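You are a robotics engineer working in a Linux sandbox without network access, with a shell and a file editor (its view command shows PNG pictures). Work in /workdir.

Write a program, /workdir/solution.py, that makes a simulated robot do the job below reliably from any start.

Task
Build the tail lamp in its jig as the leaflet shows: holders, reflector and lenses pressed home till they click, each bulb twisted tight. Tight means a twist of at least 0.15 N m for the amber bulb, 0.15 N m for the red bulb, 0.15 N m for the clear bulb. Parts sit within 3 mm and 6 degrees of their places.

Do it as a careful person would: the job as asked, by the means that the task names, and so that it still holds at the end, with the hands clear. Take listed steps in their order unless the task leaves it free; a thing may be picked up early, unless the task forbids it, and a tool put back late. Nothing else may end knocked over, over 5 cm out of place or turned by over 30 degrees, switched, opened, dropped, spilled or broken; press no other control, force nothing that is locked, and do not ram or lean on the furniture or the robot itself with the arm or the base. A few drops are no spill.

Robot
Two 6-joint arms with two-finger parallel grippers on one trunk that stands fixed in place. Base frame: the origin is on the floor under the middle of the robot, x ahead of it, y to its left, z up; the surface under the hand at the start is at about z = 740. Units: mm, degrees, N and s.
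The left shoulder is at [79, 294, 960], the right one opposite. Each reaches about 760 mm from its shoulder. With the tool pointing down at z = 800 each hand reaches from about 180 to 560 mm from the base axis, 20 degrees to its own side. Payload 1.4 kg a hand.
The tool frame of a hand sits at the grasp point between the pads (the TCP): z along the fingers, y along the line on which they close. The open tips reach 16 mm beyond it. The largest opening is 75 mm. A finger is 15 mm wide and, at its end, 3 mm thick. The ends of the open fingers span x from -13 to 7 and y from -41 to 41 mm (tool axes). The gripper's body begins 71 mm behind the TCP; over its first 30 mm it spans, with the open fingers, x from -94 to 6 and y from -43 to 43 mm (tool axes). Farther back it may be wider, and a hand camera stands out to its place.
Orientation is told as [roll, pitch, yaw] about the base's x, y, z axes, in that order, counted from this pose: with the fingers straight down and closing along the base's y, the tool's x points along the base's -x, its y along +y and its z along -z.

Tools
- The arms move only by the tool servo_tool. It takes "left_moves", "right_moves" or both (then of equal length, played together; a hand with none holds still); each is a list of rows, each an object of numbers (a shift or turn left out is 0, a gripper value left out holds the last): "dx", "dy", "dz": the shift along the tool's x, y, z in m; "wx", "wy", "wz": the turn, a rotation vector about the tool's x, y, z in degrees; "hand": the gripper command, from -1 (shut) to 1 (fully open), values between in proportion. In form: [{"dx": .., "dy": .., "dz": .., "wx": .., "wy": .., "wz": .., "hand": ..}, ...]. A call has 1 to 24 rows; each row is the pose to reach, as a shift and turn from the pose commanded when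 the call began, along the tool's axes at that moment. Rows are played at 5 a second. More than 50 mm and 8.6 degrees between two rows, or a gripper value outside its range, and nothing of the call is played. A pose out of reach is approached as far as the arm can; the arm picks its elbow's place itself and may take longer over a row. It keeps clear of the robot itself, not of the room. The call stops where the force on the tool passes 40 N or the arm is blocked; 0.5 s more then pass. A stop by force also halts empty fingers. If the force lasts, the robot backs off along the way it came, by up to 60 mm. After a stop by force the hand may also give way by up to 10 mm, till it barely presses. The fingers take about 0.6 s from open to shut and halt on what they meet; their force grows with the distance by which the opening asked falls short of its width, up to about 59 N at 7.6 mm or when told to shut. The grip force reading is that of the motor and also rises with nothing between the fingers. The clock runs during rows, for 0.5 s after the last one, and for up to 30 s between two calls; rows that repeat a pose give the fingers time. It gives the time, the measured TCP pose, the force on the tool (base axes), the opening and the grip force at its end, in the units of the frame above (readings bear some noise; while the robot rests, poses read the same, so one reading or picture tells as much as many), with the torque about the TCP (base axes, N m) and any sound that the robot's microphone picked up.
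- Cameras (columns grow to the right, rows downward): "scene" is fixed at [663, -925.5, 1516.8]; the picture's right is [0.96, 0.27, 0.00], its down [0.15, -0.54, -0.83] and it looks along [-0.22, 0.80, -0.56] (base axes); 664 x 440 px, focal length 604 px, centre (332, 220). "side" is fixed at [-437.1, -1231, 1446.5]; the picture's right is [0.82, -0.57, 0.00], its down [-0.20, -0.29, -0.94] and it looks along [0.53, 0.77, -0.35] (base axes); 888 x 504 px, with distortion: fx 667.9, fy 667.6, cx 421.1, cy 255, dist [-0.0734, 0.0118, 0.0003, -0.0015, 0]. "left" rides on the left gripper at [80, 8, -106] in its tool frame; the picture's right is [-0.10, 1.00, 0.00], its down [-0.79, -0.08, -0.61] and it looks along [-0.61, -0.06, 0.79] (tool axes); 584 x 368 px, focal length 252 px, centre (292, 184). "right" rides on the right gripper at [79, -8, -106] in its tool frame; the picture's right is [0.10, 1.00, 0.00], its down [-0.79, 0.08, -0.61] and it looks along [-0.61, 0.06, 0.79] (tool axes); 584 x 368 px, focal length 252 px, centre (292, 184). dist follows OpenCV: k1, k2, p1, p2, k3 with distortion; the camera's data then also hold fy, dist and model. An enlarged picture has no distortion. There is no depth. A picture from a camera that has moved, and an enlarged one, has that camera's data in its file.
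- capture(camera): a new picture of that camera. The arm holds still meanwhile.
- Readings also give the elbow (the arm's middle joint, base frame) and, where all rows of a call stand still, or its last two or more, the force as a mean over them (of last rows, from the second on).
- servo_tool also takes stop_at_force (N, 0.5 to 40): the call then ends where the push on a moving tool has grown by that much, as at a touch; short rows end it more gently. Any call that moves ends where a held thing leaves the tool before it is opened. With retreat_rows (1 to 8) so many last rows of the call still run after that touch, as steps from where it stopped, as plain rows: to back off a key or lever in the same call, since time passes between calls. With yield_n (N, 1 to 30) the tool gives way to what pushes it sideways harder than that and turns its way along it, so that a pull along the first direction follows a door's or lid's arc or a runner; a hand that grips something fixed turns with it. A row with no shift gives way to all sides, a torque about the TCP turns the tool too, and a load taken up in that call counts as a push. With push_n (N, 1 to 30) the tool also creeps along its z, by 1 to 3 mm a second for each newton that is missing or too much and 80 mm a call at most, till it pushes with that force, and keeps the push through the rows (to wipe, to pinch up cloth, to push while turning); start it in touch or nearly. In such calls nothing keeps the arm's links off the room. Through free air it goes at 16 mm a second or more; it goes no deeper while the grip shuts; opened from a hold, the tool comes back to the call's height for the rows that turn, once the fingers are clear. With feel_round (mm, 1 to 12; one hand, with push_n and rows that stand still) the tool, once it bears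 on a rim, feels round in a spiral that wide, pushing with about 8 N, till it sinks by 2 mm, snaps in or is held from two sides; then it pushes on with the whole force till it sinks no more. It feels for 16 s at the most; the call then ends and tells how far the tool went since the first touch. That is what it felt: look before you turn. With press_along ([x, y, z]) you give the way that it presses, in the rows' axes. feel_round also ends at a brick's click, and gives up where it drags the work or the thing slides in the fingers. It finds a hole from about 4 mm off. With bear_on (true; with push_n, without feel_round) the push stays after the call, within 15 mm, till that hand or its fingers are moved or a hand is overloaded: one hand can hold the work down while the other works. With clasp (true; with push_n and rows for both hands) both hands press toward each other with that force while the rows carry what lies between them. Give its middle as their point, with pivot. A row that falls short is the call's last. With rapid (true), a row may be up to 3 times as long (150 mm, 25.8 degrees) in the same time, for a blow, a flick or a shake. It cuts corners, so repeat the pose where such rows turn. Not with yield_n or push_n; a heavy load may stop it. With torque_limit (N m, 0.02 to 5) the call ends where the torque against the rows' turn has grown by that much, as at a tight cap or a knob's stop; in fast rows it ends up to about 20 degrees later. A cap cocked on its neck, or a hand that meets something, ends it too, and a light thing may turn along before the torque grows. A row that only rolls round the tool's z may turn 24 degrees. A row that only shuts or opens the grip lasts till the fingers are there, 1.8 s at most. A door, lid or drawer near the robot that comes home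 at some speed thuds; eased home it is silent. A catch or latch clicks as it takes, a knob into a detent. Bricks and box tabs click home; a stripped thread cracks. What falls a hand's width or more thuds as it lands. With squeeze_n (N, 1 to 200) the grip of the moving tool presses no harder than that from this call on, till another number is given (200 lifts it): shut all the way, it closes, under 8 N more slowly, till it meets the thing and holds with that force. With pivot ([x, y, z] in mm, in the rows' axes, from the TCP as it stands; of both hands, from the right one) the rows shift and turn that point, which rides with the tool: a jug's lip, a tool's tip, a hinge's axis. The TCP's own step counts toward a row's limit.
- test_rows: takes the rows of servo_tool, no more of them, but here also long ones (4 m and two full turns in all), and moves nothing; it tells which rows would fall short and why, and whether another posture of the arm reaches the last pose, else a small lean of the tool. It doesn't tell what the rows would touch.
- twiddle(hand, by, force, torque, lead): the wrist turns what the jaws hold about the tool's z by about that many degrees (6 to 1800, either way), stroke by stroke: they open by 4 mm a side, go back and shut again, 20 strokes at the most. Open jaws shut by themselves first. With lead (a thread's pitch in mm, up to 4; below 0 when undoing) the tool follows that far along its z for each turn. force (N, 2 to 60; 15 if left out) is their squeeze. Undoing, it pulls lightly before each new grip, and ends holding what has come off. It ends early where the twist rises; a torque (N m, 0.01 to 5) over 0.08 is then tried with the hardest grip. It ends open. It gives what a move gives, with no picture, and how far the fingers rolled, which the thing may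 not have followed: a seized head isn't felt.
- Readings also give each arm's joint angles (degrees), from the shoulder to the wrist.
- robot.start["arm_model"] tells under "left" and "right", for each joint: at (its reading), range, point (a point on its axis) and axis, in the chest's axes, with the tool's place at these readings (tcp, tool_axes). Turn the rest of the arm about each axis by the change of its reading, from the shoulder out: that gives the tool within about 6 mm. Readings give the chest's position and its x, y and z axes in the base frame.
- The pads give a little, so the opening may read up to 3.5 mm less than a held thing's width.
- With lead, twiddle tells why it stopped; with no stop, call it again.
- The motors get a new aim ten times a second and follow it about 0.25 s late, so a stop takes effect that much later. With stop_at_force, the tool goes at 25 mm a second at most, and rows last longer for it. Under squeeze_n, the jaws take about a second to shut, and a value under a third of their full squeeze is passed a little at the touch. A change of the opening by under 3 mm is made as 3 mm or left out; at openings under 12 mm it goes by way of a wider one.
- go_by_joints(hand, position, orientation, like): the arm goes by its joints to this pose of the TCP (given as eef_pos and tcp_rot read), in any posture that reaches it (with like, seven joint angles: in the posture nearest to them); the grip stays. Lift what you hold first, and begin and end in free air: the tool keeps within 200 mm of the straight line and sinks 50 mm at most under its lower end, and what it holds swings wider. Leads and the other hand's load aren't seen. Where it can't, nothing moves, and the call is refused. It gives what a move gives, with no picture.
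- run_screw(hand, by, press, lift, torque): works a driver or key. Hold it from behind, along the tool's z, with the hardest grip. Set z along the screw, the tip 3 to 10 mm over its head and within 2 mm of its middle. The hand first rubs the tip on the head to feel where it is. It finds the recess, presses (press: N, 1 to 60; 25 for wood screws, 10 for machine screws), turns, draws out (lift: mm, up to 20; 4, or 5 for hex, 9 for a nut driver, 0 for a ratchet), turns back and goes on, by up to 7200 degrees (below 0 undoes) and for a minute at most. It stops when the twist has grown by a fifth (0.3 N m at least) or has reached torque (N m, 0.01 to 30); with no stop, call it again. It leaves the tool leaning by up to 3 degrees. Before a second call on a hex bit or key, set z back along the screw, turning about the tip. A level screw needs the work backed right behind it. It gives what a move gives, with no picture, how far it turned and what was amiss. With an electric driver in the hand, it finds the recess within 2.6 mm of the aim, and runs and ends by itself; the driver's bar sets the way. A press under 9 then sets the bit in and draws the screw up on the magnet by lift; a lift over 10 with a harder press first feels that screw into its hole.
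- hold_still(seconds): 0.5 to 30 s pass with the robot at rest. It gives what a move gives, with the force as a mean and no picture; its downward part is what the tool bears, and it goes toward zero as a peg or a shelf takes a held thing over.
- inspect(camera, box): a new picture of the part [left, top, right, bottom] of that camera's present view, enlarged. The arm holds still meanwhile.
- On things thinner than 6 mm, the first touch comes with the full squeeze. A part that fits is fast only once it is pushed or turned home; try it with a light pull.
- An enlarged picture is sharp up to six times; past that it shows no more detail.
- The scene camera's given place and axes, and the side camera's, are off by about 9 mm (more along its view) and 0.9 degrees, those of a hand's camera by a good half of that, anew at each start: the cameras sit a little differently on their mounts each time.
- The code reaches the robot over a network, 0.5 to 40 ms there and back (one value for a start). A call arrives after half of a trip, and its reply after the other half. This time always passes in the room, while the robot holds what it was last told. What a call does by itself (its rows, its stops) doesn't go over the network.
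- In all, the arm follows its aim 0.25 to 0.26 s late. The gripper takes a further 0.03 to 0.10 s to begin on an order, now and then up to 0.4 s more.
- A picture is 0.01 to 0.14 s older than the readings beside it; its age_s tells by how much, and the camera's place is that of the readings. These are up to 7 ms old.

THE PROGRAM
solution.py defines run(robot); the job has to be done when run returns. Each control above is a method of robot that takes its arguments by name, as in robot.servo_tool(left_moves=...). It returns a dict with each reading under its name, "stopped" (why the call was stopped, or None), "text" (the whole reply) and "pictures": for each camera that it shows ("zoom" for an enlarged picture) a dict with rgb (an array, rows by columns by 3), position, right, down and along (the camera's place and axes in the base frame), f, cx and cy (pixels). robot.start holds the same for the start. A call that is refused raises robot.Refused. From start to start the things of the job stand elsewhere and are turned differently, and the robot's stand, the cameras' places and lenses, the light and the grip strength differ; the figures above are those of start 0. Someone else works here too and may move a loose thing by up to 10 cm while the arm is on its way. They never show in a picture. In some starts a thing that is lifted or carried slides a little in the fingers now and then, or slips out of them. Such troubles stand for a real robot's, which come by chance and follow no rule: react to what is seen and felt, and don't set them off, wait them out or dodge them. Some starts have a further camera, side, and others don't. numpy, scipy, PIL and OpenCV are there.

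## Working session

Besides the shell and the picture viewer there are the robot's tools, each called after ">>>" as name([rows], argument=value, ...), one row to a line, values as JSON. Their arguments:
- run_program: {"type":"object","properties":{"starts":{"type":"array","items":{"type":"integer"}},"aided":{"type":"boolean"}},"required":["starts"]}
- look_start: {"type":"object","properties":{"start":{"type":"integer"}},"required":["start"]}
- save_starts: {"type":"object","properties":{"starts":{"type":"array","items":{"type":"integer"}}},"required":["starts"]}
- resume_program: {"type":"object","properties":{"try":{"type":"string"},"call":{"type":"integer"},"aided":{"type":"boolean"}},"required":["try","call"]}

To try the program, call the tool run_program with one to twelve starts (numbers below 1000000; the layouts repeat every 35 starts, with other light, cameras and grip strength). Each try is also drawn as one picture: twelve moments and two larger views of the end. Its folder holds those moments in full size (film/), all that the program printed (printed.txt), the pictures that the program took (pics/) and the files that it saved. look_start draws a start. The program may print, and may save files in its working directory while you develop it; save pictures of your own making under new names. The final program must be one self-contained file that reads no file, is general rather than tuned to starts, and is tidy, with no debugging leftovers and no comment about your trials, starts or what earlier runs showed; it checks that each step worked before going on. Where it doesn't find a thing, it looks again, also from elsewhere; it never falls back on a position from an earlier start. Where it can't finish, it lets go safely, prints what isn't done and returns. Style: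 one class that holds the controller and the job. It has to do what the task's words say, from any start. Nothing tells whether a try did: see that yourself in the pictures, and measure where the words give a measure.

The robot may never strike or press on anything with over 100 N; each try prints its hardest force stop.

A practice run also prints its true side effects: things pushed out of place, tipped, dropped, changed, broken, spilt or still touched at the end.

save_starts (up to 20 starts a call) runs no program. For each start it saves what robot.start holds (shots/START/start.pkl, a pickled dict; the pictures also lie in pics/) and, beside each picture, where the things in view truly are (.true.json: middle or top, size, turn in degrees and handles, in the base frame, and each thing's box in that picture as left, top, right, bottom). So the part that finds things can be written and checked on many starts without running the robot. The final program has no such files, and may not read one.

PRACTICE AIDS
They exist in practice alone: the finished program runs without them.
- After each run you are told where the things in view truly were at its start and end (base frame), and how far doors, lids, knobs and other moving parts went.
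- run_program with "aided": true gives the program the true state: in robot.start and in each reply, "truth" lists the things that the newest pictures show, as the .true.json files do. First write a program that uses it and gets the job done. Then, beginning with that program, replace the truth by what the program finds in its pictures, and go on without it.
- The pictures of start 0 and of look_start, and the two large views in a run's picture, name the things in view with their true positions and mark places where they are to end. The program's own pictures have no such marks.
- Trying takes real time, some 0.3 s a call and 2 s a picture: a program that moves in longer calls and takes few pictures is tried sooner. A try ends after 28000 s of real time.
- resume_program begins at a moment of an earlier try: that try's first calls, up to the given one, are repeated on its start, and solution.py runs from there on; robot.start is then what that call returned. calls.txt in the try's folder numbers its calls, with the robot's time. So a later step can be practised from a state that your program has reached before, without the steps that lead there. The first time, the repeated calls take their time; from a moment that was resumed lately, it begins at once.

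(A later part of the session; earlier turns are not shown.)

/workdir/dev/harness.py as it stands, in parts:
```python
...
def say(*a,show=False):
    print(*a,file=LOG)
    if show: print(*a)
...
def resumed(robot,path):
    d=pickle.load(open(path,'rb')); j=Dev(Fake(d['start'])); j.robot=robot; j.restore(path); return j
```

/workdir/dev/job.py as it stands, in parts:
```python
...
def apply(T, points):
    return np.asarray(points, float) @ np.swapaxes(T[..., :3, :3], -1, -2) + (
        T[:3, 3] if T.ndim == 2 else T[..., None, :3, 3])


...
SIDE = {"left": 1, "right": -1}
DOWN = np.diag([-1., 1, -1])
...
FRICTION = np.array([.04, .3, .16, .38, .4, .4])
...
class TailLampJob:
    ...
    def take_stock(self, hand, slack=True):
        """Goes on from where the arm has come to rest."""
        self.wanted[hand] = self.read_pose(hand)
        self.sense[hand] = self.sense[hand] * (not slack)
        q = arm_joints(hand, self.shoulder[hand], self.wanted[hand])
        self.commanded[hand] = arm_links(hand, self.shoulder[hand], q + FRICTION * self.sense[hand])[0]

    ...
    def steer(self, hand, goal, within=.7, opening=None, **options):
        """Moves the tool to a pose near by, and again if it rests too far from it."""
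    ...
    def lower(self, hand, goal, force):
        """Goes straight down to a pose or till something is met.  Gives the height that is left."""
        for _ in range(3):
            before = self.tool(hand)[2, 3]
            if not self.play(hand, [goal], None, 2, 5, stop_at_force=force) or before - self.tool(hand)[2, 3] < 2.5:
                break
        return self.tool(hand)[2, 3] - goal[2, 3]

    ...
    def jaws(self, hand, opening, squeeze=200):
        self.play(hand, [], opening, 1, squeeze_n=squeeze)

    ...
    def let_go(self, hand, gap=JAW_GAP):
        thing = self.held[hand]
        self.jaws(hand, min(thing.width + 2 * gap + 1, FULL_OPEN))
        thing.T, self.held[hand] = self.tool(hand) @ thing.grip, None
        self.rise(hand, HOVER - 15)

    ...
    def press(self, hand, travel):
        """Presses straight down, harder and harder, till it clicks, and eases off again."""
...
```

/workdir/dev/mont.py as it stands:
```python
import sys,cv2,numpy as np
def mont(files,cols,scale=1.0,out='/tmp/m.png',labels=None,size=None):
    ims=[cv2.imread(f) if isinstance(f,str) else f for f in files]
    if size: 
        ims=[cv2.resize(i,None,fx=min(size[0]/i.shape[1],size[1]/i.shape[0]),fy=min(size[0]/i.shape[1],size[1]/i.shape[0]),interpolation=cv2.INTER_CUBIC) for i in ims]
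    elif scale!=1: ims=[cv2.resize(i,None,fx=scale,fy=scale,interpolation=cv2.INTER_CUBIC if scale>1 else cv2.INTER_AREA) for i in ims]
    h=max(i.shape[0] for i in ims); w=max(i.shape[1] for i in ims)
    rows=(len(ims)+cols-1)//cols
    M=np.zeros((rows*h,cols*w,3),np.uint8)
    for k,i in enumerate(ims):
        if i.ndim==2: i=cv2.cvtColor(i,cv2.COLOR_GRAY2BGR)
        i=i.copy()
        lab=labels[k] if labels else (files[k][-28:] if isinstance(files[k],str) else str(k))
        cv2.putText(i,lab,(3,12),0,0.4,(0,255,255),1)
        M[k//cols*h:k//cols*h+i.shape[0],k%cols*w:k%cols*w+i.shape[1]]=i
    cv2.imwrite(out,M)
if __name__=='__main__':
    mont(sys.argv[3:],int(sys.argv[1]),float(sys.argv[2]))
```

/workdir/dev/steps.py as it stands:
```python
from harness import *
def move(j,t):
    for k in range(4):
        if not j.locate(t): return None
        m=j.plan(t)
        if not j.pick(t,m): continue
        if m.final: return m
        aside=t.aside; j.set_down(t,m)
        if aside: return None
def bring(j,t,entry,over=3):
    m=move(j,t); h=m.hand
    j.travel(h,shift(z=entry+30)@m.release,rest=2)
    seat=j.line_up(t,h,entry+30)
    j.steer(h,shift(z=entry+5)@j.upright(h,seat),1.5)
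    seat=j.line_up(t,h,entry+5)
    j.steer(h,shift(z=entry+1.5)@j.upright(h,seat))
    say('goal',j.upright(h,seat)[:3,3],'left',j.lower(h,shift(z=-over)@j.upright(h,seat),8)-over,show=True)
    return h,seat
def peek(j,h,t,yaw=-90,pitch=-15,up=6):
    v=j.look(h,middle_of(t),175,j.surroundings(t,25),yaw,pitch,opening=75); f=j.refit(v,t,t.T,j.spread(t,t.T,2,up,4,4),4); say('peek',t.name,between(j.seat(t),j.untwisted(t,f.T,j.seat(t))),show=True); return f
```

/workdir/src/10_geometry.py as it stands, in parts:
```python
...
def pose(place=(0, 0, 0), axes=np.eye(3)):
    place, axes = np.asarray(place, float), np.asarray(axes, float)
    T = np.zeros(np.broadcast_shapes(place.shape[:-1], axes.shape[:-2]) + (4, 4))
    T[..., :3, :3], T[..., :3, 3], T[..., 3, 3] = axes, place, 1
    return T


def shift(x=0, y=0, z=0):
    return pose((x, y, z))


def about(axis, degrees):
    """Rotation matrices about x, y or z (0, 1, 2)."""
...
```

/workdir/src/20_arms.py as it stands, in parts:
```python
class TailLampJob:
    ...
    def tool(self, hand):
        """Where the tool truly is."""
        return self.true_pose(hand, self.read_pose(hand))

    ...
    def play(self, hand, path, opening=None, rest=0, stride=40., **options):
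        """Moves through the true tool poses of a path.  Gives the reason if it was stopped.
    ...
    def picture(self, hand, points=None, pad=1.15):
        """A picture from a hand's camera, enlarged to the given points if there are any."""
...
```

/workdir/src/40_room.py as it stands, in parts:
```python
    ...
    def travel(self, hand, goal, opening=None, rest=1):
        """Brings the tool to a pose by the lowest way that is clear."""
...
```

```bash
cd /workdir/runs/017_start0; grep '^A' log.txt | sed 's/\.0,/,/g; s/\.0\]/]/g'
```

```text
A 0 read 0.2 M [0.02, -0.01, 0] F [-1.6, 1, -0.7] [([449, 186, 795], 97, 1), ([449, 186, 770], 82, 1)] []
A 15 read 14.8 M [0.03, -0.04, 0.04] F [-2.5, 1.2, -1.1] [([450, 186, 795], 83, 1), ([450, 186, 771], 81, 1)] []
A 30 read 29.8 M [-0.06, -0.01, 0.07] F [-1.6, 0.7, -0.6] [([450, 186, 794], 68, 1), ([450, 186, 771], 81, 1)] []
A 45 read 44.8 M [-0.07, -0.11, 0.05] F [1.2, 0, 2.7] [([449, 185, 793], 53, 1), ([449, 185, 769], 82, 1)] []
A 60 read 59.7 M [0.01, 0, 0.03] F [-2.5, 0.2, 0] [([450, 186, 794], 38, 1), ([450, 186, 771], 81, 1)] []
A 75 read 74.3 M [-0.03, 0, 0.14] F [2.3, -0.5, -0.2] [([450, 185, 793], 24, 1), ([450, 186, 769], 81, 1)] []
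A 90 read 88.7 M [-0.03, 0, 0.21] F [1.2, -0.3, -2.9] [([450, 185, 793], 9, 1), ([450, 185, 769], 79, 1)] []
A 100 read 98.8 M [0.02, 0, 0.16] F [2.1, 0.5, -0.7] [([450, 185, 793], -1, 1), ([450, 185, 769], 72, 1)] []
A 104 read 102.8 M [0.04, 0.01, 0.19] F [-1.8, 0.8, -1.2] [([450, 185, 794], -5, 1), ([450, 185, 770], 69, 1)] []
A 108 read 107.0 M [0.03, 0.04, 0.18] F [-1, 0.8, -2.5] [([450, 185, 793], -9, 1), ([450, 185, 769], 65, 1)] []
A 112 read 111.0 M [0.03, -0.04, 0.17] F [2.7, -1.2, -0.8] [([450, 185, 793], -13, 1), ([450, 185, 770], 61, 1)] []
A 116 read 115.1 M [0.06, 0.04, 0.14] F [-2.6, 0.5, -1.6] [([450, 185, 794], -17, 1), ([450, 185, 771], 57, 1)] []
A 120 read 119.1 M [0.01, -0.01, 0.2] F [1.8, -0.4, -0.9] [([450, 185, 793], -21, 1), ([450, 185, 769], 53, 1)] []
A 124 read 122.9 M [0.01, 0, 0.16] F [1.7, -0.7, -2] [([450, 185, 793], -25, 1), ([450, 185, 769], 50, 1)] []
A 128 read 127.1 M [0, -0.01, 0.17] F [0.9, 0.6, -1.9] [([450, 185, 793], -29, 1), ([450, 185, 770], 45, 1)] []
A 132 read 130.7 M [-0.01, 0, 0.14] F [2.8, -0.2, 0.6] [([450, 185, 793], -33, 1), ([450, 185, 769], 42, 1)] []
A 136 read 134.8 M [0.05, -0.01, 0.19] F [0.4, 0.4, -1.6] [([450, 185, 793], -37, 1), ([450, 185, 769], 38, 1)] []
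A 140 read 138.9 M [-0.01, 0, 0.18] F [2.5, 0.1, 0.7] [([450, 185, 793], -41, 1), ([450, 185, 769], 34, 1)] []
A 144 read 143.0 M [0.03, 0.01, 0.15] F [1.3, 0.1, -0.2] [([450, 185, 793], -45, 1), ([450, 185, 769], 30, 1)] []
A 148 read 146.7 M [0.03, -0.01, 0.2] F [1.7, 0.1, -1.4] [([450, 185, 793], -49, 1), ([450, 185, 769], 26, 1)] []
A 152 read 151.0 M [0.01, -0.02, 0.18] F [1.9, -0.1, -0.2] [([449, 185, 793], -53, 1), ([449, 185, 769], 22, 1)] []
A 156 read 154.9 M [0.02, -0.02, 0.12] F [2.6, 0, -0.5] [([449, 185, 793], -57, 1), ([449, 185, 769], 18, 1)] []
A 160 read 159.0 M [-0.01, 0.01, 0.18] F [1.4, -0.5, -0.4] [([449, 185, 793], -61, 1), ([449, 185, 769], 14, 1)] []
A 164 read 163.0 M [0, -0.01, 0.2] F [1.1, -0.7, -0.7] [([449, 185, 793], -65, 1), ([449, 185, 769], 10, 1)] []
```

```bash
cd /workdir; cat > solution.py <<'E'
import sys
sys.path.insert(0,'/workdir/dev')
from steps import *
def run(robot):
    j=resumed(robot,'/workdir/runs/015_start0/state.pkl'); h='left'; j.ncall=0
    t=j.things['amber bulb']; t.T=shift(447.8,185.2,770.5); t.home=True
    P=np.array((447.8,185.2,770.5+34+6)); G=pose(P,about(2,60)@DOWN)
    j.travel(h,shift(z=40)@G,36,2); j.steer(h,shift(z=20)@G,1.5); j.lower(h,G,8)
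    j.jaws(h,0,30); j.picture(h)
    def go(a,down):
        j.play(h,[pose(P-(0,0,down),about(2,60-a)@DOWN)],None,1); r=j.reading
        T={x['name']:x for x in r['truth']}; b,g=T.get('amber bulb'),T.get('green bulb holder')
        lag=a-(60-np.degrees(np.arctan2(-j.tool(h)[1,0],-j.tool(h)[0,0])))
        say('A',a,down,'lag %.1f'%lag,'Mz',r['left_moment'][2],'F',r['left_wrist_force'],'z',b['centre'][2],g['centre'][2],'rel',b['yaw']-g['yaw'],'holder',g['yaw'],[l for l in r['text'].splitlines() if 'heard' in l])
    for a in (0,20,40,50,55,60,65,70,75,80,85,90,95,100,110): go(a,4)
    for a in (110,115,120,130,140): go(a,10)
    for a in (140,145,150,160,170): go(a,17)
    for a in (170,175,180,190,200): go(a,24)
    for a in (200,195,190,185,180,175,170,160,150,140): go(a,10)
    for k in range(5):
        j.play(h,[],None,1); say('A',j.reading['left_moment'])
E
```

```text
(no output)
```

>>> resume_program(try="015_start0", call=176, aided=true)

```text
start 0: the program ran to its end; ended at 343 s after 50 calls; force stops 0; side effects: tl turn bulb is still touched; picture: runs/018_start0/film.png
truly, at the start (base frame, mm): tail lamp housing middle [278.0, 122.0, 752.0], turned 90.0 degrees; green bulb holder middle [217.0, 132.0, 755.0], turned 96.0 degrees; blue bulb holder middle [359.0, 9.0, 756.0], turned 94.0 degrees; yellow bulb holder middle [436.0, 128.0, 763.0], turned -170.0 degrees; amber bulb middle [259.0, -201.0, 751.0], turned 123.0 degrees; red bulb middle [419.0, 75.0, 759.0], turned 36.0 degrees; clear bulb middle [482.0, -176.0, 761.0], turned -83.0 degrees; red reflector middle [598.0, -161.0, 747.0], turned -116.0 degrees; amber lens middle [361.0, 349.0, 768.0], turned -20.0 degrees; red lens middle [552.0, 135.0,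 768.0], turned 80.0 degrees; clear lens middle [543.0, 332.0, 768.0], turned -153.0 degrees; bulb board middle [406.0, -224.0, 751.0], turned -89.0 degrees; tail lamp leaflet middle [730.0, 116.0, 873.0], turned -97.0 degrees; orange lead middle [277.0, -455.0, 743.0]; white lead middle [366.0, -455.0, 743.0]; green lead middle [454.0, -455.0, 743.0]
truly, at the end (base frame, mm): tail lamp housing middle [449.0, 100.0, 760.0], turned -90.0 degrees; green bulb holder middle [449.0, 186.0, 770.0], turned 9.0 degrees; blue bulb holder middle [359.0, 9.0, 756.0], turned 94.0 degrees; yellow bulb holder middle [328.0, -74.0, 755.0], turned -123.0 degrees; amber bulb middle [449.0, 186.0, 793.0], turned -13.0 degrees; red bulb middle [445.0, 408.0, 751.0], turned -16.0 degrees; clear bulb middle [482.0, -176.0, 761.0], turned -83.0 degrees; red reflector middle [598.0, -161.0, 747.0], turned -116.0 degrees; amber lens middle [361.0, 349.0, 768.0], turned -20.0 degrees; red lens middle [552.0, 135.0, 768.0], turned 80.0 degrees; clear lens middle [543.0, 332.0, 768.0], turned -153.0 degrees; tail lamp leaflet middle [730.0, 116.0, 873.0], turned -97.0 degrees; orange lead middle [277.0, -455.0, 743.0]; white lead middle [366.0, -455.0, 743.0]; bulb board middle [406.0, -224.0, 751.0], turned -89.0 degrees; orange plug middle [256.0, -553.0, 747.0], turned -180.0 degrees
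```

```bash
cd /workdir/runs/018_start0; grep '^A' log.txt | sed 's/\.0 / /g; s/\[\]//'
```

```text
A 0 4 lag 0.2 Mz -0.03 F [-1.5, 1.7, 6.9] z 793 769 rel 16 holder 82 
A 20 4 lag 0.7 Mz 0 F [-1.1, -0.4, 4.8] z 793 769 rel -4 holder 82 
A 40 4 lag 0.5 Mz 0.01 F [-0.7, 1.3, 4.6] z 793 769 rel -24 holder 82 
A 50 4 lag 0.5 Mz 0.07 F [0.4, 2.4, 4.7] z 793 769 rel -34 holder 82 
A 55 4 lag 0.5 Mz 0.02 F [-0.2, 0.3, 5.6] z 793 769 rel -39 holder 82 
A 60 4 lag 0.4 Mz 0.04 F [0.3, 0.5, 4.4] z 793 769 rel -44 holder 82 
A 65 4 lag 0.6 Mz 0.05 F [-2.6, 0.7, 4.5] z 793 769 rel -49 holder 82 
A 70 4 lag 0.8 Mz 0.06 F [-1.8, 0.7, 3.3] z 793 769 rel -53 holder 82 
A 75 4 lag 0.9 Mz 0.1 F [-1.3, -0.3, 4.0] z 793 769 rel -58 holder 82 
A 80 4 lag 1.2 Mz 0.16 F [-2.3, 0.9, 1.3] z 792 769 rel -62 holder 81 
A 85 4 lag 1.2 Mz 0.19 F [2.5, -0.4, 5.5] z 792 769 rel -67 holder 81 
A 90 4 lag 1.3 Mz 0.16 F [-3.7, 0.3, 0.7] z 792 769 rel -71 holder 80 
A 95 4 lag 1.3 Mz 0.17 F [-0.2, -0.1, 0.1] z 793 769 rel -73 holder 77 
A 100 4 lag 1.4 Mz 0.17 F [-0.9, 1.9, 0.3] z 792 769 rel -75 holder 74 
A 110 4 lag 1.5 Mz 0.19 F [1.4, -0.4, 2.7] z 792 769 rel -75 holder 64 
A 110 10 lag 1 Mz 0.17 F [2.6, -1.4, 16.4] z 792 769 rel -74 holder 63 
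A 115 10 lag 1.9 Mz 0.24 F [2.9, -0.9, 11.9] z 792 769 rel -75 holder 60 
A 120 10 lag 1.6 Mz 0.22 F [0.7, -0.9, 9.6] z 792 769 rel -74 holder 54 
A 130 10 lag 1.9 Mz 0.27 F [1.4, -1.7, 12.1] z 792 769 rel -75 holder 45 
A 140 10 lag 2.1 Mz 0.28 F [0.9, -1.1, 12.2] z 792 769 rel -74 holder 35 
A 140 17 lag 1.3 Mz 0.12 F [-1.2, -0.8, 23.4] z 792 769 rel -75 holder 35 
A 145 17 lag 2.3 Mz 0.31 F [0.3, -2.6, 20.3] z 792 769 rel -75 holder 32 
A 150 17 lag 2.3 Mz 0.32 F [-1.1, -1.8, 19.1] z 792 769 rel -74 holder 27 
A 160 17 lag 2.4 Mz 0.31 F [-1.6, -2.9, 20.3] z 792 769 rel -74 holder 17 
A 170 17 lag 2.4 Mz 0.33 F [-1.5, -1.3, 21.0] z 792 769 rel -75 holder 8 
A 170 24 lag 1.6 Mz 0.16 F [-5.1, -2.5, 29.1] z 792 769 rel -75 holder 8 
A 175 24 lag 2.2 Mz 0.28 F [-2.8, -3.6, 27.3] z 792 769 rel -74 holder 7 
A 180 24 lag 2.4 Mz 0.28 F [-2.4, -3.0, 25.3] z 792 769 rel -75 holder 7 
A 190 24 lag 1.8 Mz 0.18 F [-4.4, -1.7, 22.3] z 792 769 rel -75 holder 6 
A 200 24 lag 1.9 Mz 0.22 F [-2.9, 0.2, 17.0] z 792 769 rel -74 holder 4 
A 200 10 lag 1 Mz 0.15 F [1.8, -0.1, 0.0] z 794 770 rel -74 holder 3 
A 195 10 lag -0.9 Mz -0.16 F [-1.0, 1.4, 0.3] z 794 771 rel -72 holder 4 
A 190 10 lag -1.3 Mz -0.17 F [-0.4, 1.8, 0.2] z 794 770 rel -70 holder 6 
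A 185 10 lag -1.1 Mz -0.22 F [-1.8, 2.2, -0.4] z 794 770 rel -66 holder 8 
A 180 10 lag -0.9 Mz -0.18 F [-1.4, 0.8, -0.3] z 794 770 rel -62 holder 9 
A 175 10 lag -0.6 Mz -0.08 F [-1.5, 1.5, -0.5] z 793 770 rel -57 holder 9 
A 170 10 lag -0.5 Mz -0.06 F [-0.9, 1.8, 0.8] z 794 770 rel -52 holder 9 
A 160 10 lag -0.4 Mz -0.06 F [0.0, 0.5, 0.5] z 794 770 rel -42 holder 9 
A 150 10 lag -0.5 Mz -0.07 F [-1.5, 1.9, 0.0] z 794 770 rel -32 holder 9 
A 140 10 lag -0.6 Mz -0.01 F [-1.4, 3.0, -0.2] z 793 770 rel -22 holder 9 
A [0.05, -0.02, -0.02]
A [0.03, -0.01, -0.01]
A [0.0, -0.01, -0.03]
A [0.02, 0.03, 0.01]
A [0.05, -0.02, 0.01]
```

```bash
cd /workdir; cat > solution.py <<'E'
import sys
sys.path.insert(0,'/workdir/dev')
from steps import *
import job
def run(robot):
    j=resumed(robot,'/workdir/runs/015_start0/state.pkl'); h='left'; j.ncall=0
    t=j.things['amber bulb']; t.T=shift(447.8,185.2,770.5); t.home=True
    t=j.things['housing']; f=peek(j,h,t); t.T=f.T
    for n,entry in (('reflector',4),('amber lens',6),('red lens',6)):
        t=j.things[n]; h,seat=bring(j,t,entry)
        j.picture(h,apply(seat,t.corners),1.6)
        say(j.press(h,2),show=True); j.let_go(h,3); t.T=seat; t.home=True; peek(j,h,t,-90*SIDE[h])
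    F0=job.FRICTION.copy(); rng=np.random.default_rng(0); h='left'
    for P in (pose((450,100,900),about(2,-80)@DOWN),pose((450,100,900),about(2,-90)@about(1,-48)@DOWN)):
        j.travel(h,P,None,3)
        for g,stride in ((1,14),(.5,14),(1,.8),(.6,.8),(0,14)):
            job.FRICTION[:]=F0*g; j.take_stock(h); E=[]
            for k in range(14):
                G=shift(*rng.normal(0,1.2,2),rng.choice([-2,-1,2.]))@P; j.play(h,[G],None,2,stride); E.append(j.tool(h)[:3,3]-G[:3,3])
            say('tune',g,stride,np.sqrt(np.mean(np.square(E),0)).round(2),show=True)
E
```

```text
(no output)
```

>>> resume_program(try="015_start0", call=176, aided=true)

```text
start 0: the program ran to its end; ended at 598 s after 222 calls; force stops 0; side effects: none; picture: runs/019_start0/film.png
truly, at the start (base frame, mm): tail lamp housing middle [278.0, 122.0, 752.0], turned 90.0 degrees; green bulb holder middle [217.0, 132.0, 755.0], turned 96.0 degrees; blue bulb holder middle [359.0, 9.0, 756.0], turned 94.0 degrees; yellow bulb holder middle [436.0, 128.0, 763.0], turned -170.0 degrees; amber bulb middle [259.0, -201.0, 751.0], turned 123.0 degrees; red bulb middle [419.0, 75.0, 759.0], turned 36.0 degrees; clear bulb middle [482.0, -176.0, 761.0], turned -83.0 degrees; red reflector middle [598.0, -161.0, 747.0], turned -116.0 degrees; amber lens middle [361.0, 349.0, 768.0], turned -20.0 degrees; red lens middle [552.0, 135.0, 768.0], turned 80.0 degrees; clear lens middle [543.0, 332.0, 768.0], turned -153.0 degrees; bulb board middle [406.0, -224.0, 751.0], turned -89.0 degrees; tail lamp leaflet middle [730.0, 116.0, 873.0], turned -97.0 degrees; orange lead middle [277.0, -455.0, 743.0]; white lead middle [366.0, -455.0, 743.0]; green lead middle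 [454.0, -455.0, 743.0]
truly, at the end (base frame, mm): tail lamp housing middle [450.0, 100.0, 760.0], turned -90.0 degrees; green bulb holder middle [450.0, 186.0, 769.0], turned 82.0 degrees; blue bulb holder middle [359.0, 9.0, 756.0], turned 94.0 degrees; yellow bulb holder middle [328.0, -74.0, 755.0], turned -123.0 degrees; amber bulb middle [450.0, 186.0, 794.0], turned 97.0 degrees; clear bulb middle [482.0, -176.0, 761.0], turned -83.0 degrees; red reflector middle [450.0, 6.0, 774.0], turned -90.0 degrees; amber lens middle [450.0, 186.0, 795.0], turned -90.0 degrees; red lens middle [450.0, 124.0, 795.0], turned 1.0 degrees; clear lens middle [543.0, 332.0, 768.0], turned -153.0 degrees; tail lamp leaflet middle [730.0, 116.0, 873.0], turned -97.0 degrees; orange lead middle [277.0, -455.0, 743.0]; white lead middle [366.0, -455.0, 743.0]; bulb board middle [406.0, -224.0, 751.0], turned -89.0 degrees; orange plug middle [256.0, -553.0, 747.0], turned -180.0 degrees; orange plug middle [298.0, -553.0, 747.0], turned -180.0 degrees
peek housing [ 1.   1.2  0.6  0.3 -0.5  0.3]
goal [449.3   1.7 785.6] left 4.035928801928094
False
peek reflector [ 1.2 -1.6  0.9 -0.5  1.3  0.5]
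goal [447.8 189.6 809.9] left -0.1341166879051343
True
peek amber lens [-0.6  2.1 -0.6  0.1  2.1 -0.4]
goal [448.6 129.  808.8] left -0.4078122586934114
True
peek red lens [ 3.8  1.  -2.5  0.4 -1.7  0.8]
tune 1 14 [0.7 0.7 1.3]
tune 0.5 14 [0.8 0.5 1.4]
tune 1 0.8 [1.1 0.8 1.1]
tune 0.6 0.8 [0.9 0.5 0.7]
tune 0 14 [1.2 0.8 2.1]
tune 1 14 [0.7 0.7 1.2]
tune 0.5 14 [0.9 0.5 1.4]
tune 1 0.8 [0.6 0.7 0.8]
tune 0.6 0.8 [1.1 0.8 1.3]
tune 0 14 [1.1 0.7 1.9]
```

```bash
cd /workdir/runs/019_start0; awk '/peek red lens/{exit} 1' log.txt | cut -c1-150 | grep -v "^  #.* [0-9]*  at.*w[0-9.]* g0.[0-9] $"; ls ov
```

```text
 refit housing q0.61 found0.84 col0.72 n682 d[ 1.2 -0.9  0.6] rot[ 0.3 -0.5  0.3] #2
peek housing [ 1.   1.2  0.6  0.3 -0.5  0.3]
 plan reflector right lean-36 cost4.9 final=True to[443.8   6.1 788.5]
 accept reflector True q0.86 at[ 596.3 -161.6  745.5] tilt1 err[-1.7 -0.6 -1.5] ttilt0 #5
 plan reflector right lean-24 cost1.6 final=True to[449.7   1.5 789.1]
 refit reflector q0.94 found1.00 col0.94 n230 d[-0.1 -0.7 -0.5] rot[ 1.1 -1.1  0.3] #7
  #12 t308 r 9 {'stop_at_force': 10} at[ 589.6 -167.8  758.4] F[-2.8  0.3  0.8] w57.0 g0.2 
  #13 t309 r 3 {'stop_at_force': 10} at[ 594.7 -166.2  760.9] F[-2.6 -0.8  0.6] w57.0 g0.0 
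  #14 t310 r 1 {'squeeze_n': 30.0} at[ 597.2 -166.9  761.2] F[-4.5 -0.2  0.2] w45.1 g29.2 
  #15 t312 r 3  at[ 600.3 -166.2  823.3] F[-0.7  0.3 -0.4] w45.1 g28.6 
  #16 t314 r 11  at[449.4   1.5 821.4] F[ 0.6  0.5 -0.3] w45.1 g28.2 
 refit reflector q0.55 found0.77 col0.72 n164 d[-0.1  1.1  1.3] rot[-0.3 -0.1  0.2] #17
 refit housing q0.62 found0.64 col0.97 n385 d[-1.6  2.8 -1.5] rot[-0.3  0.5 -0. ] #17
  #18 t316 r 4  at[448.4   3.7 796.4] F[0.1 0.9 0.9] w45.1 g28.2 
 refit reflector q0.49 found0.65 col0.76 n164 d[ 0.1  0.1 -0.1] rot[-0.1 -0.1 -0.1] #19
 refit housing q0.61 found0.65 col0.93 n324 d[-2.4  0.5 -0.9] rot[-0.6  1.2  1. ] #19
  #20 t317 r 3  at[450.    1.8 791.3] F[-0.5 -0.4 -0.3] w45.1 g28.5 
  #21 t318 r 4 {'stop_at_force': 8} at[449.3   2.3 789.6] F[-2.2 -0.7  0.9] w45.1 g28.0 stopped in row 3 (right hand): the force on the tool changed b
goal [449.3   1.7 785.6] left 4.035928801928094
  #23 t320 r 4  at[448.    2.7 786.6] F[-1.2 -2.6 19. ] w45.1 g29.0 
  #24 t321 r 2  at[448.    3.1 786.1] F[-3.8 -4.1 19.3] w45.1 g28.4 
  #25 t322 r 3  at[447.5   3.2 784. ] F[-3.7 -7.  28.4] w45.2 g29.3 
  #26 t323 r 3  at[446.5   3.2 779.9] F[-3.2 -6.4 28.5] w45.2 g28.3 
  #27 t324 r 4  at[448.8   2.5 789.7] F[-0.5 -0.6 -2.2] w45.1 g28.1 
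False
  #28 t325 r 1 {'squeeze_n': 200} at[447.9   2.2 789.3] F[ 2.4  1.8 -0.7] w52.1 g0.0 
 refit reflector q0.79 found0.83 col0.95 n227 d[-0.9 -1.6  3.8] rot[ 0.1  0.2 -0.5] #31
peek reflector [ 1.2 -1.6  0.9 -0.5  1.3  0.5]
 plan amber lens left lean0 cost0.1 final=True to[447.7 187.8 811.1]
 accept amber lens True q0.97 at[359.2 353.9 764.5] tilt1 err[-1.8  4.9 -3.5] ttilt0 #34
 plan amber lens left lean0 cost0.3 final=True to[447.7 187.8 811.1]
 refit amber lens q0.99 found0.99 col0.99 n294 d[ 2.5 -1.3  1.6] rot[-1.1 -0.2 -0.2] #36
  #38 t340 l 9 {'stop_at_force': 10} at[359.7 352.4 782.9] F[ 0.  -0.5  1.5] w67.1 g0.0 
  #39 t341 l 1 {'squeeze_n': 30.0} at[359.4 353.  782.6] F[-1.3  0.1  1.7] w55.4 g27.0 
  #40 t342 l 3  at[364.5 353.9 842.9] F[-0.2  0.2 -1.5] w55.4 g27.7 
  #41 t346 l 16  at[449.9 187.4 847.3] F[-0.6 -0.5  1.4] w55.4 g27.6 
 refit amber lens q0.72 found0.86 col0.83 n198 d[-0.3 -0.2 -0. ] rot[ 1.5  0.6 -0. ] #42
 refit housing q0.46 found0.69 col0.67 n156 d[0.9 0.2 0.5] rot[0.1 1.2 0.1] #42
  #43 t348 l 4  at[447.2 189.3 823.3] F[-0.7 -0.6  1. ] w55.4 g27.9 
  #44 t349 l 3  at[448.8 188.5 824.1] F[-1.6  0.5  1. ] w55.4 g27.5 
 refit amber lens q0.00 found0.86 col0.00 n198 d[ 0.1 -0.1 -0.2] rot[ 0.1  0.2 -0.2] #45
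 refit housing q0.50 found0.79 col0.63 n234 d[ 0.2  0.4 -0.6] rot[-0.   0.2  0.1] #45
  #46 t350 l 3  at[448.6 190.9 817.6] F[ 0.6 -1.2  0. ] w55.4 g27.9 
  #47 t351 l 3  at[447.9 189.5 817.5] F[ 2.  -0.4 -0.8] w55.4 g27.8 
  #48 t353 l 5 {'stop_at_force': 8} at[447.6 189.2 809.8] F[-0.6 -0.3  6.7] w55.4 g28.4 
goal [447.8 189.6 809.9] left -0.1341166879051343
  #50 t354 l 3  at[447.6 190.2 808.3] F[-1.8 -1.  15.2] w55.4 g28.3 
  #51 t355 l 3  at[447.2 190.1 806.4] F[-0.2 -2.5 23.2] w55.4 g28.3 heard: snap
  #52 t356 l 3  at[448.5 189.8 809.1] F[-1.2 -0.5  2. ] w55.4 g28.1 
True
  #53 t357 l 1 {'squeeze_n': 200} at[447.1 189.1 808.2] F[ 0.9 -0.7 -0.3] w62.4 g0.1 
 refit amber lens q0.00 found0.98 col0.00 n296 d[ 1.9 -0.7 -0.3] rot[ 0.1  1.9 -0.5] #56
peek amber lens [-0.6  2.1 -0.6  0.1  2.1 -0.4]
 plan red lens left lean-24 cost1.4 final=True to[448.3 129.  810.3]
 accept red lens True q0.87 at[553.8 133.5 767.5] tilt3 err[ 1.8 -1.5 -0.5] ttilt0 #58
 plan red lens left lean-24 cost1.5 final=True to[448.3 129.  810.3]
 refit red lens q0.93 found0.94 col0.99 n296 d[-1.2 -0.5 -0.6] rot[-3.2 -0.7  1.4] #60
  #64 t372 l 9 {'stop_at_force': 10} at[547.3 134.2 783.2] F[-0.1  0.2  0.8] w67.1 g0.1 
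  #65 t373 l 1 {'squeeze_n': 30.0} at[546.9 134.4 782.2] F[1.4 0.4 6.1] w55.4 g28.6 
  #66 t374 l 3  at[550.9 133.2 843. ] F[ 0.7 -0.2 -1.3] w55.4 g28.6 
  #67 t378 l 18  at[446.6 129.6 844.6] F[ 0.4 -0.1 -0.1] w55.4 g28.7 
 refit red lens q0.68 found0.81 col0.84 n175 d[-0.3  0.9  0.7] rot[-1.2 -0.1  0. ] #68
 refit housing None #68
  #69 t380 l 4  at[449.4 128.1 820.4] F[0.7 0.6 0.3] w55.4 g27.9 
 refit red lens q0.60 found0.61 col0.98 n176 d[-0.1 -0.1  0. ] rot[ 0.1  0.3 -0.4] #70
 refit housing None #70
  #71 t381 l 3  at[448.3 128.9 816.1] F[ 1.3  0.2 -0.7] w55.4 g29.0 
  #72 t383 l 5 {'stop_at_force': 8} at[448.7 128.9 808.4] F[-0.5  0.   5.6] w55.4 g29.1 
goal [448.6 129.  808.8] left -0.4078122586934114
  #74 t384 l 3  at[448.3 127.9 806.8] F[-1.8  1.9 17. ] w55.4 g28.6 
  #75 t385 l 2  at[447.7 128.  805.3] F[-0.3  2.9 20.6] w55.4 g28.4 heard: snap
  #76 t386 l 2  at[448.8 126.8 808. ] F[-1.4  0.6 -1.3] w55.4 g28.7 
True
  #77 t387 l 1 {'squeeze_n': 200} at[449.  125.8 808.3] F[-1.3  0.8  0.5] w62.4 g0.0 
 refit red lens q0.00 found0.74 col0.00 n296 d[ 0.9 -3.  -2.5] rot[ 0.4 -1.7  0.8] #80
002.png
007.png
017.png
019.png
031.png
036.png
042.png
045.png
056.png
060.png
068.png
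070.png
080.png
```

```bash
cd /workdir/runs/019_start0; grep -n heard log.txt | cut -c1-30,150-330; grep "#2[0-1] " log.txt | cut -c80-500; ls pics/*zoom*png | tail -22 | tr '\n' ' '; python3 /workdir/dev/mont.py 3 .8 ov/017.png ov/019.png ov/031.png ov/042.png ov/045.png ov/056.png ov/068.png ov/070.png ov/080.png
```

```text
62:  #51 t355 l 3  at[447.2 19
92:  #75 t385 l 2  at[447.7 12

.1 g28.0 stopped in row 3 (right hand): the force on the tool changed by as much as was asked; the commanded pose now lies on the row's line, as far along as the tool got
pics/212_zoom.png pics/215_zoom.png pics/217_zoom.png pics/228_zoom.png pics/230_zoom.png pics/233_zoom.png pics/243_zoom.png pics/246_zoom.png pics/248_zoom.png pics/255_zoom.png pics/258_zoom.png pics/262_zoom.png pics/270_zoom.png pics/272_zoom.png pics/274_zoom.png pics/285_zoom.png pics/288_zoom.png pics/295_zoom.png 
```

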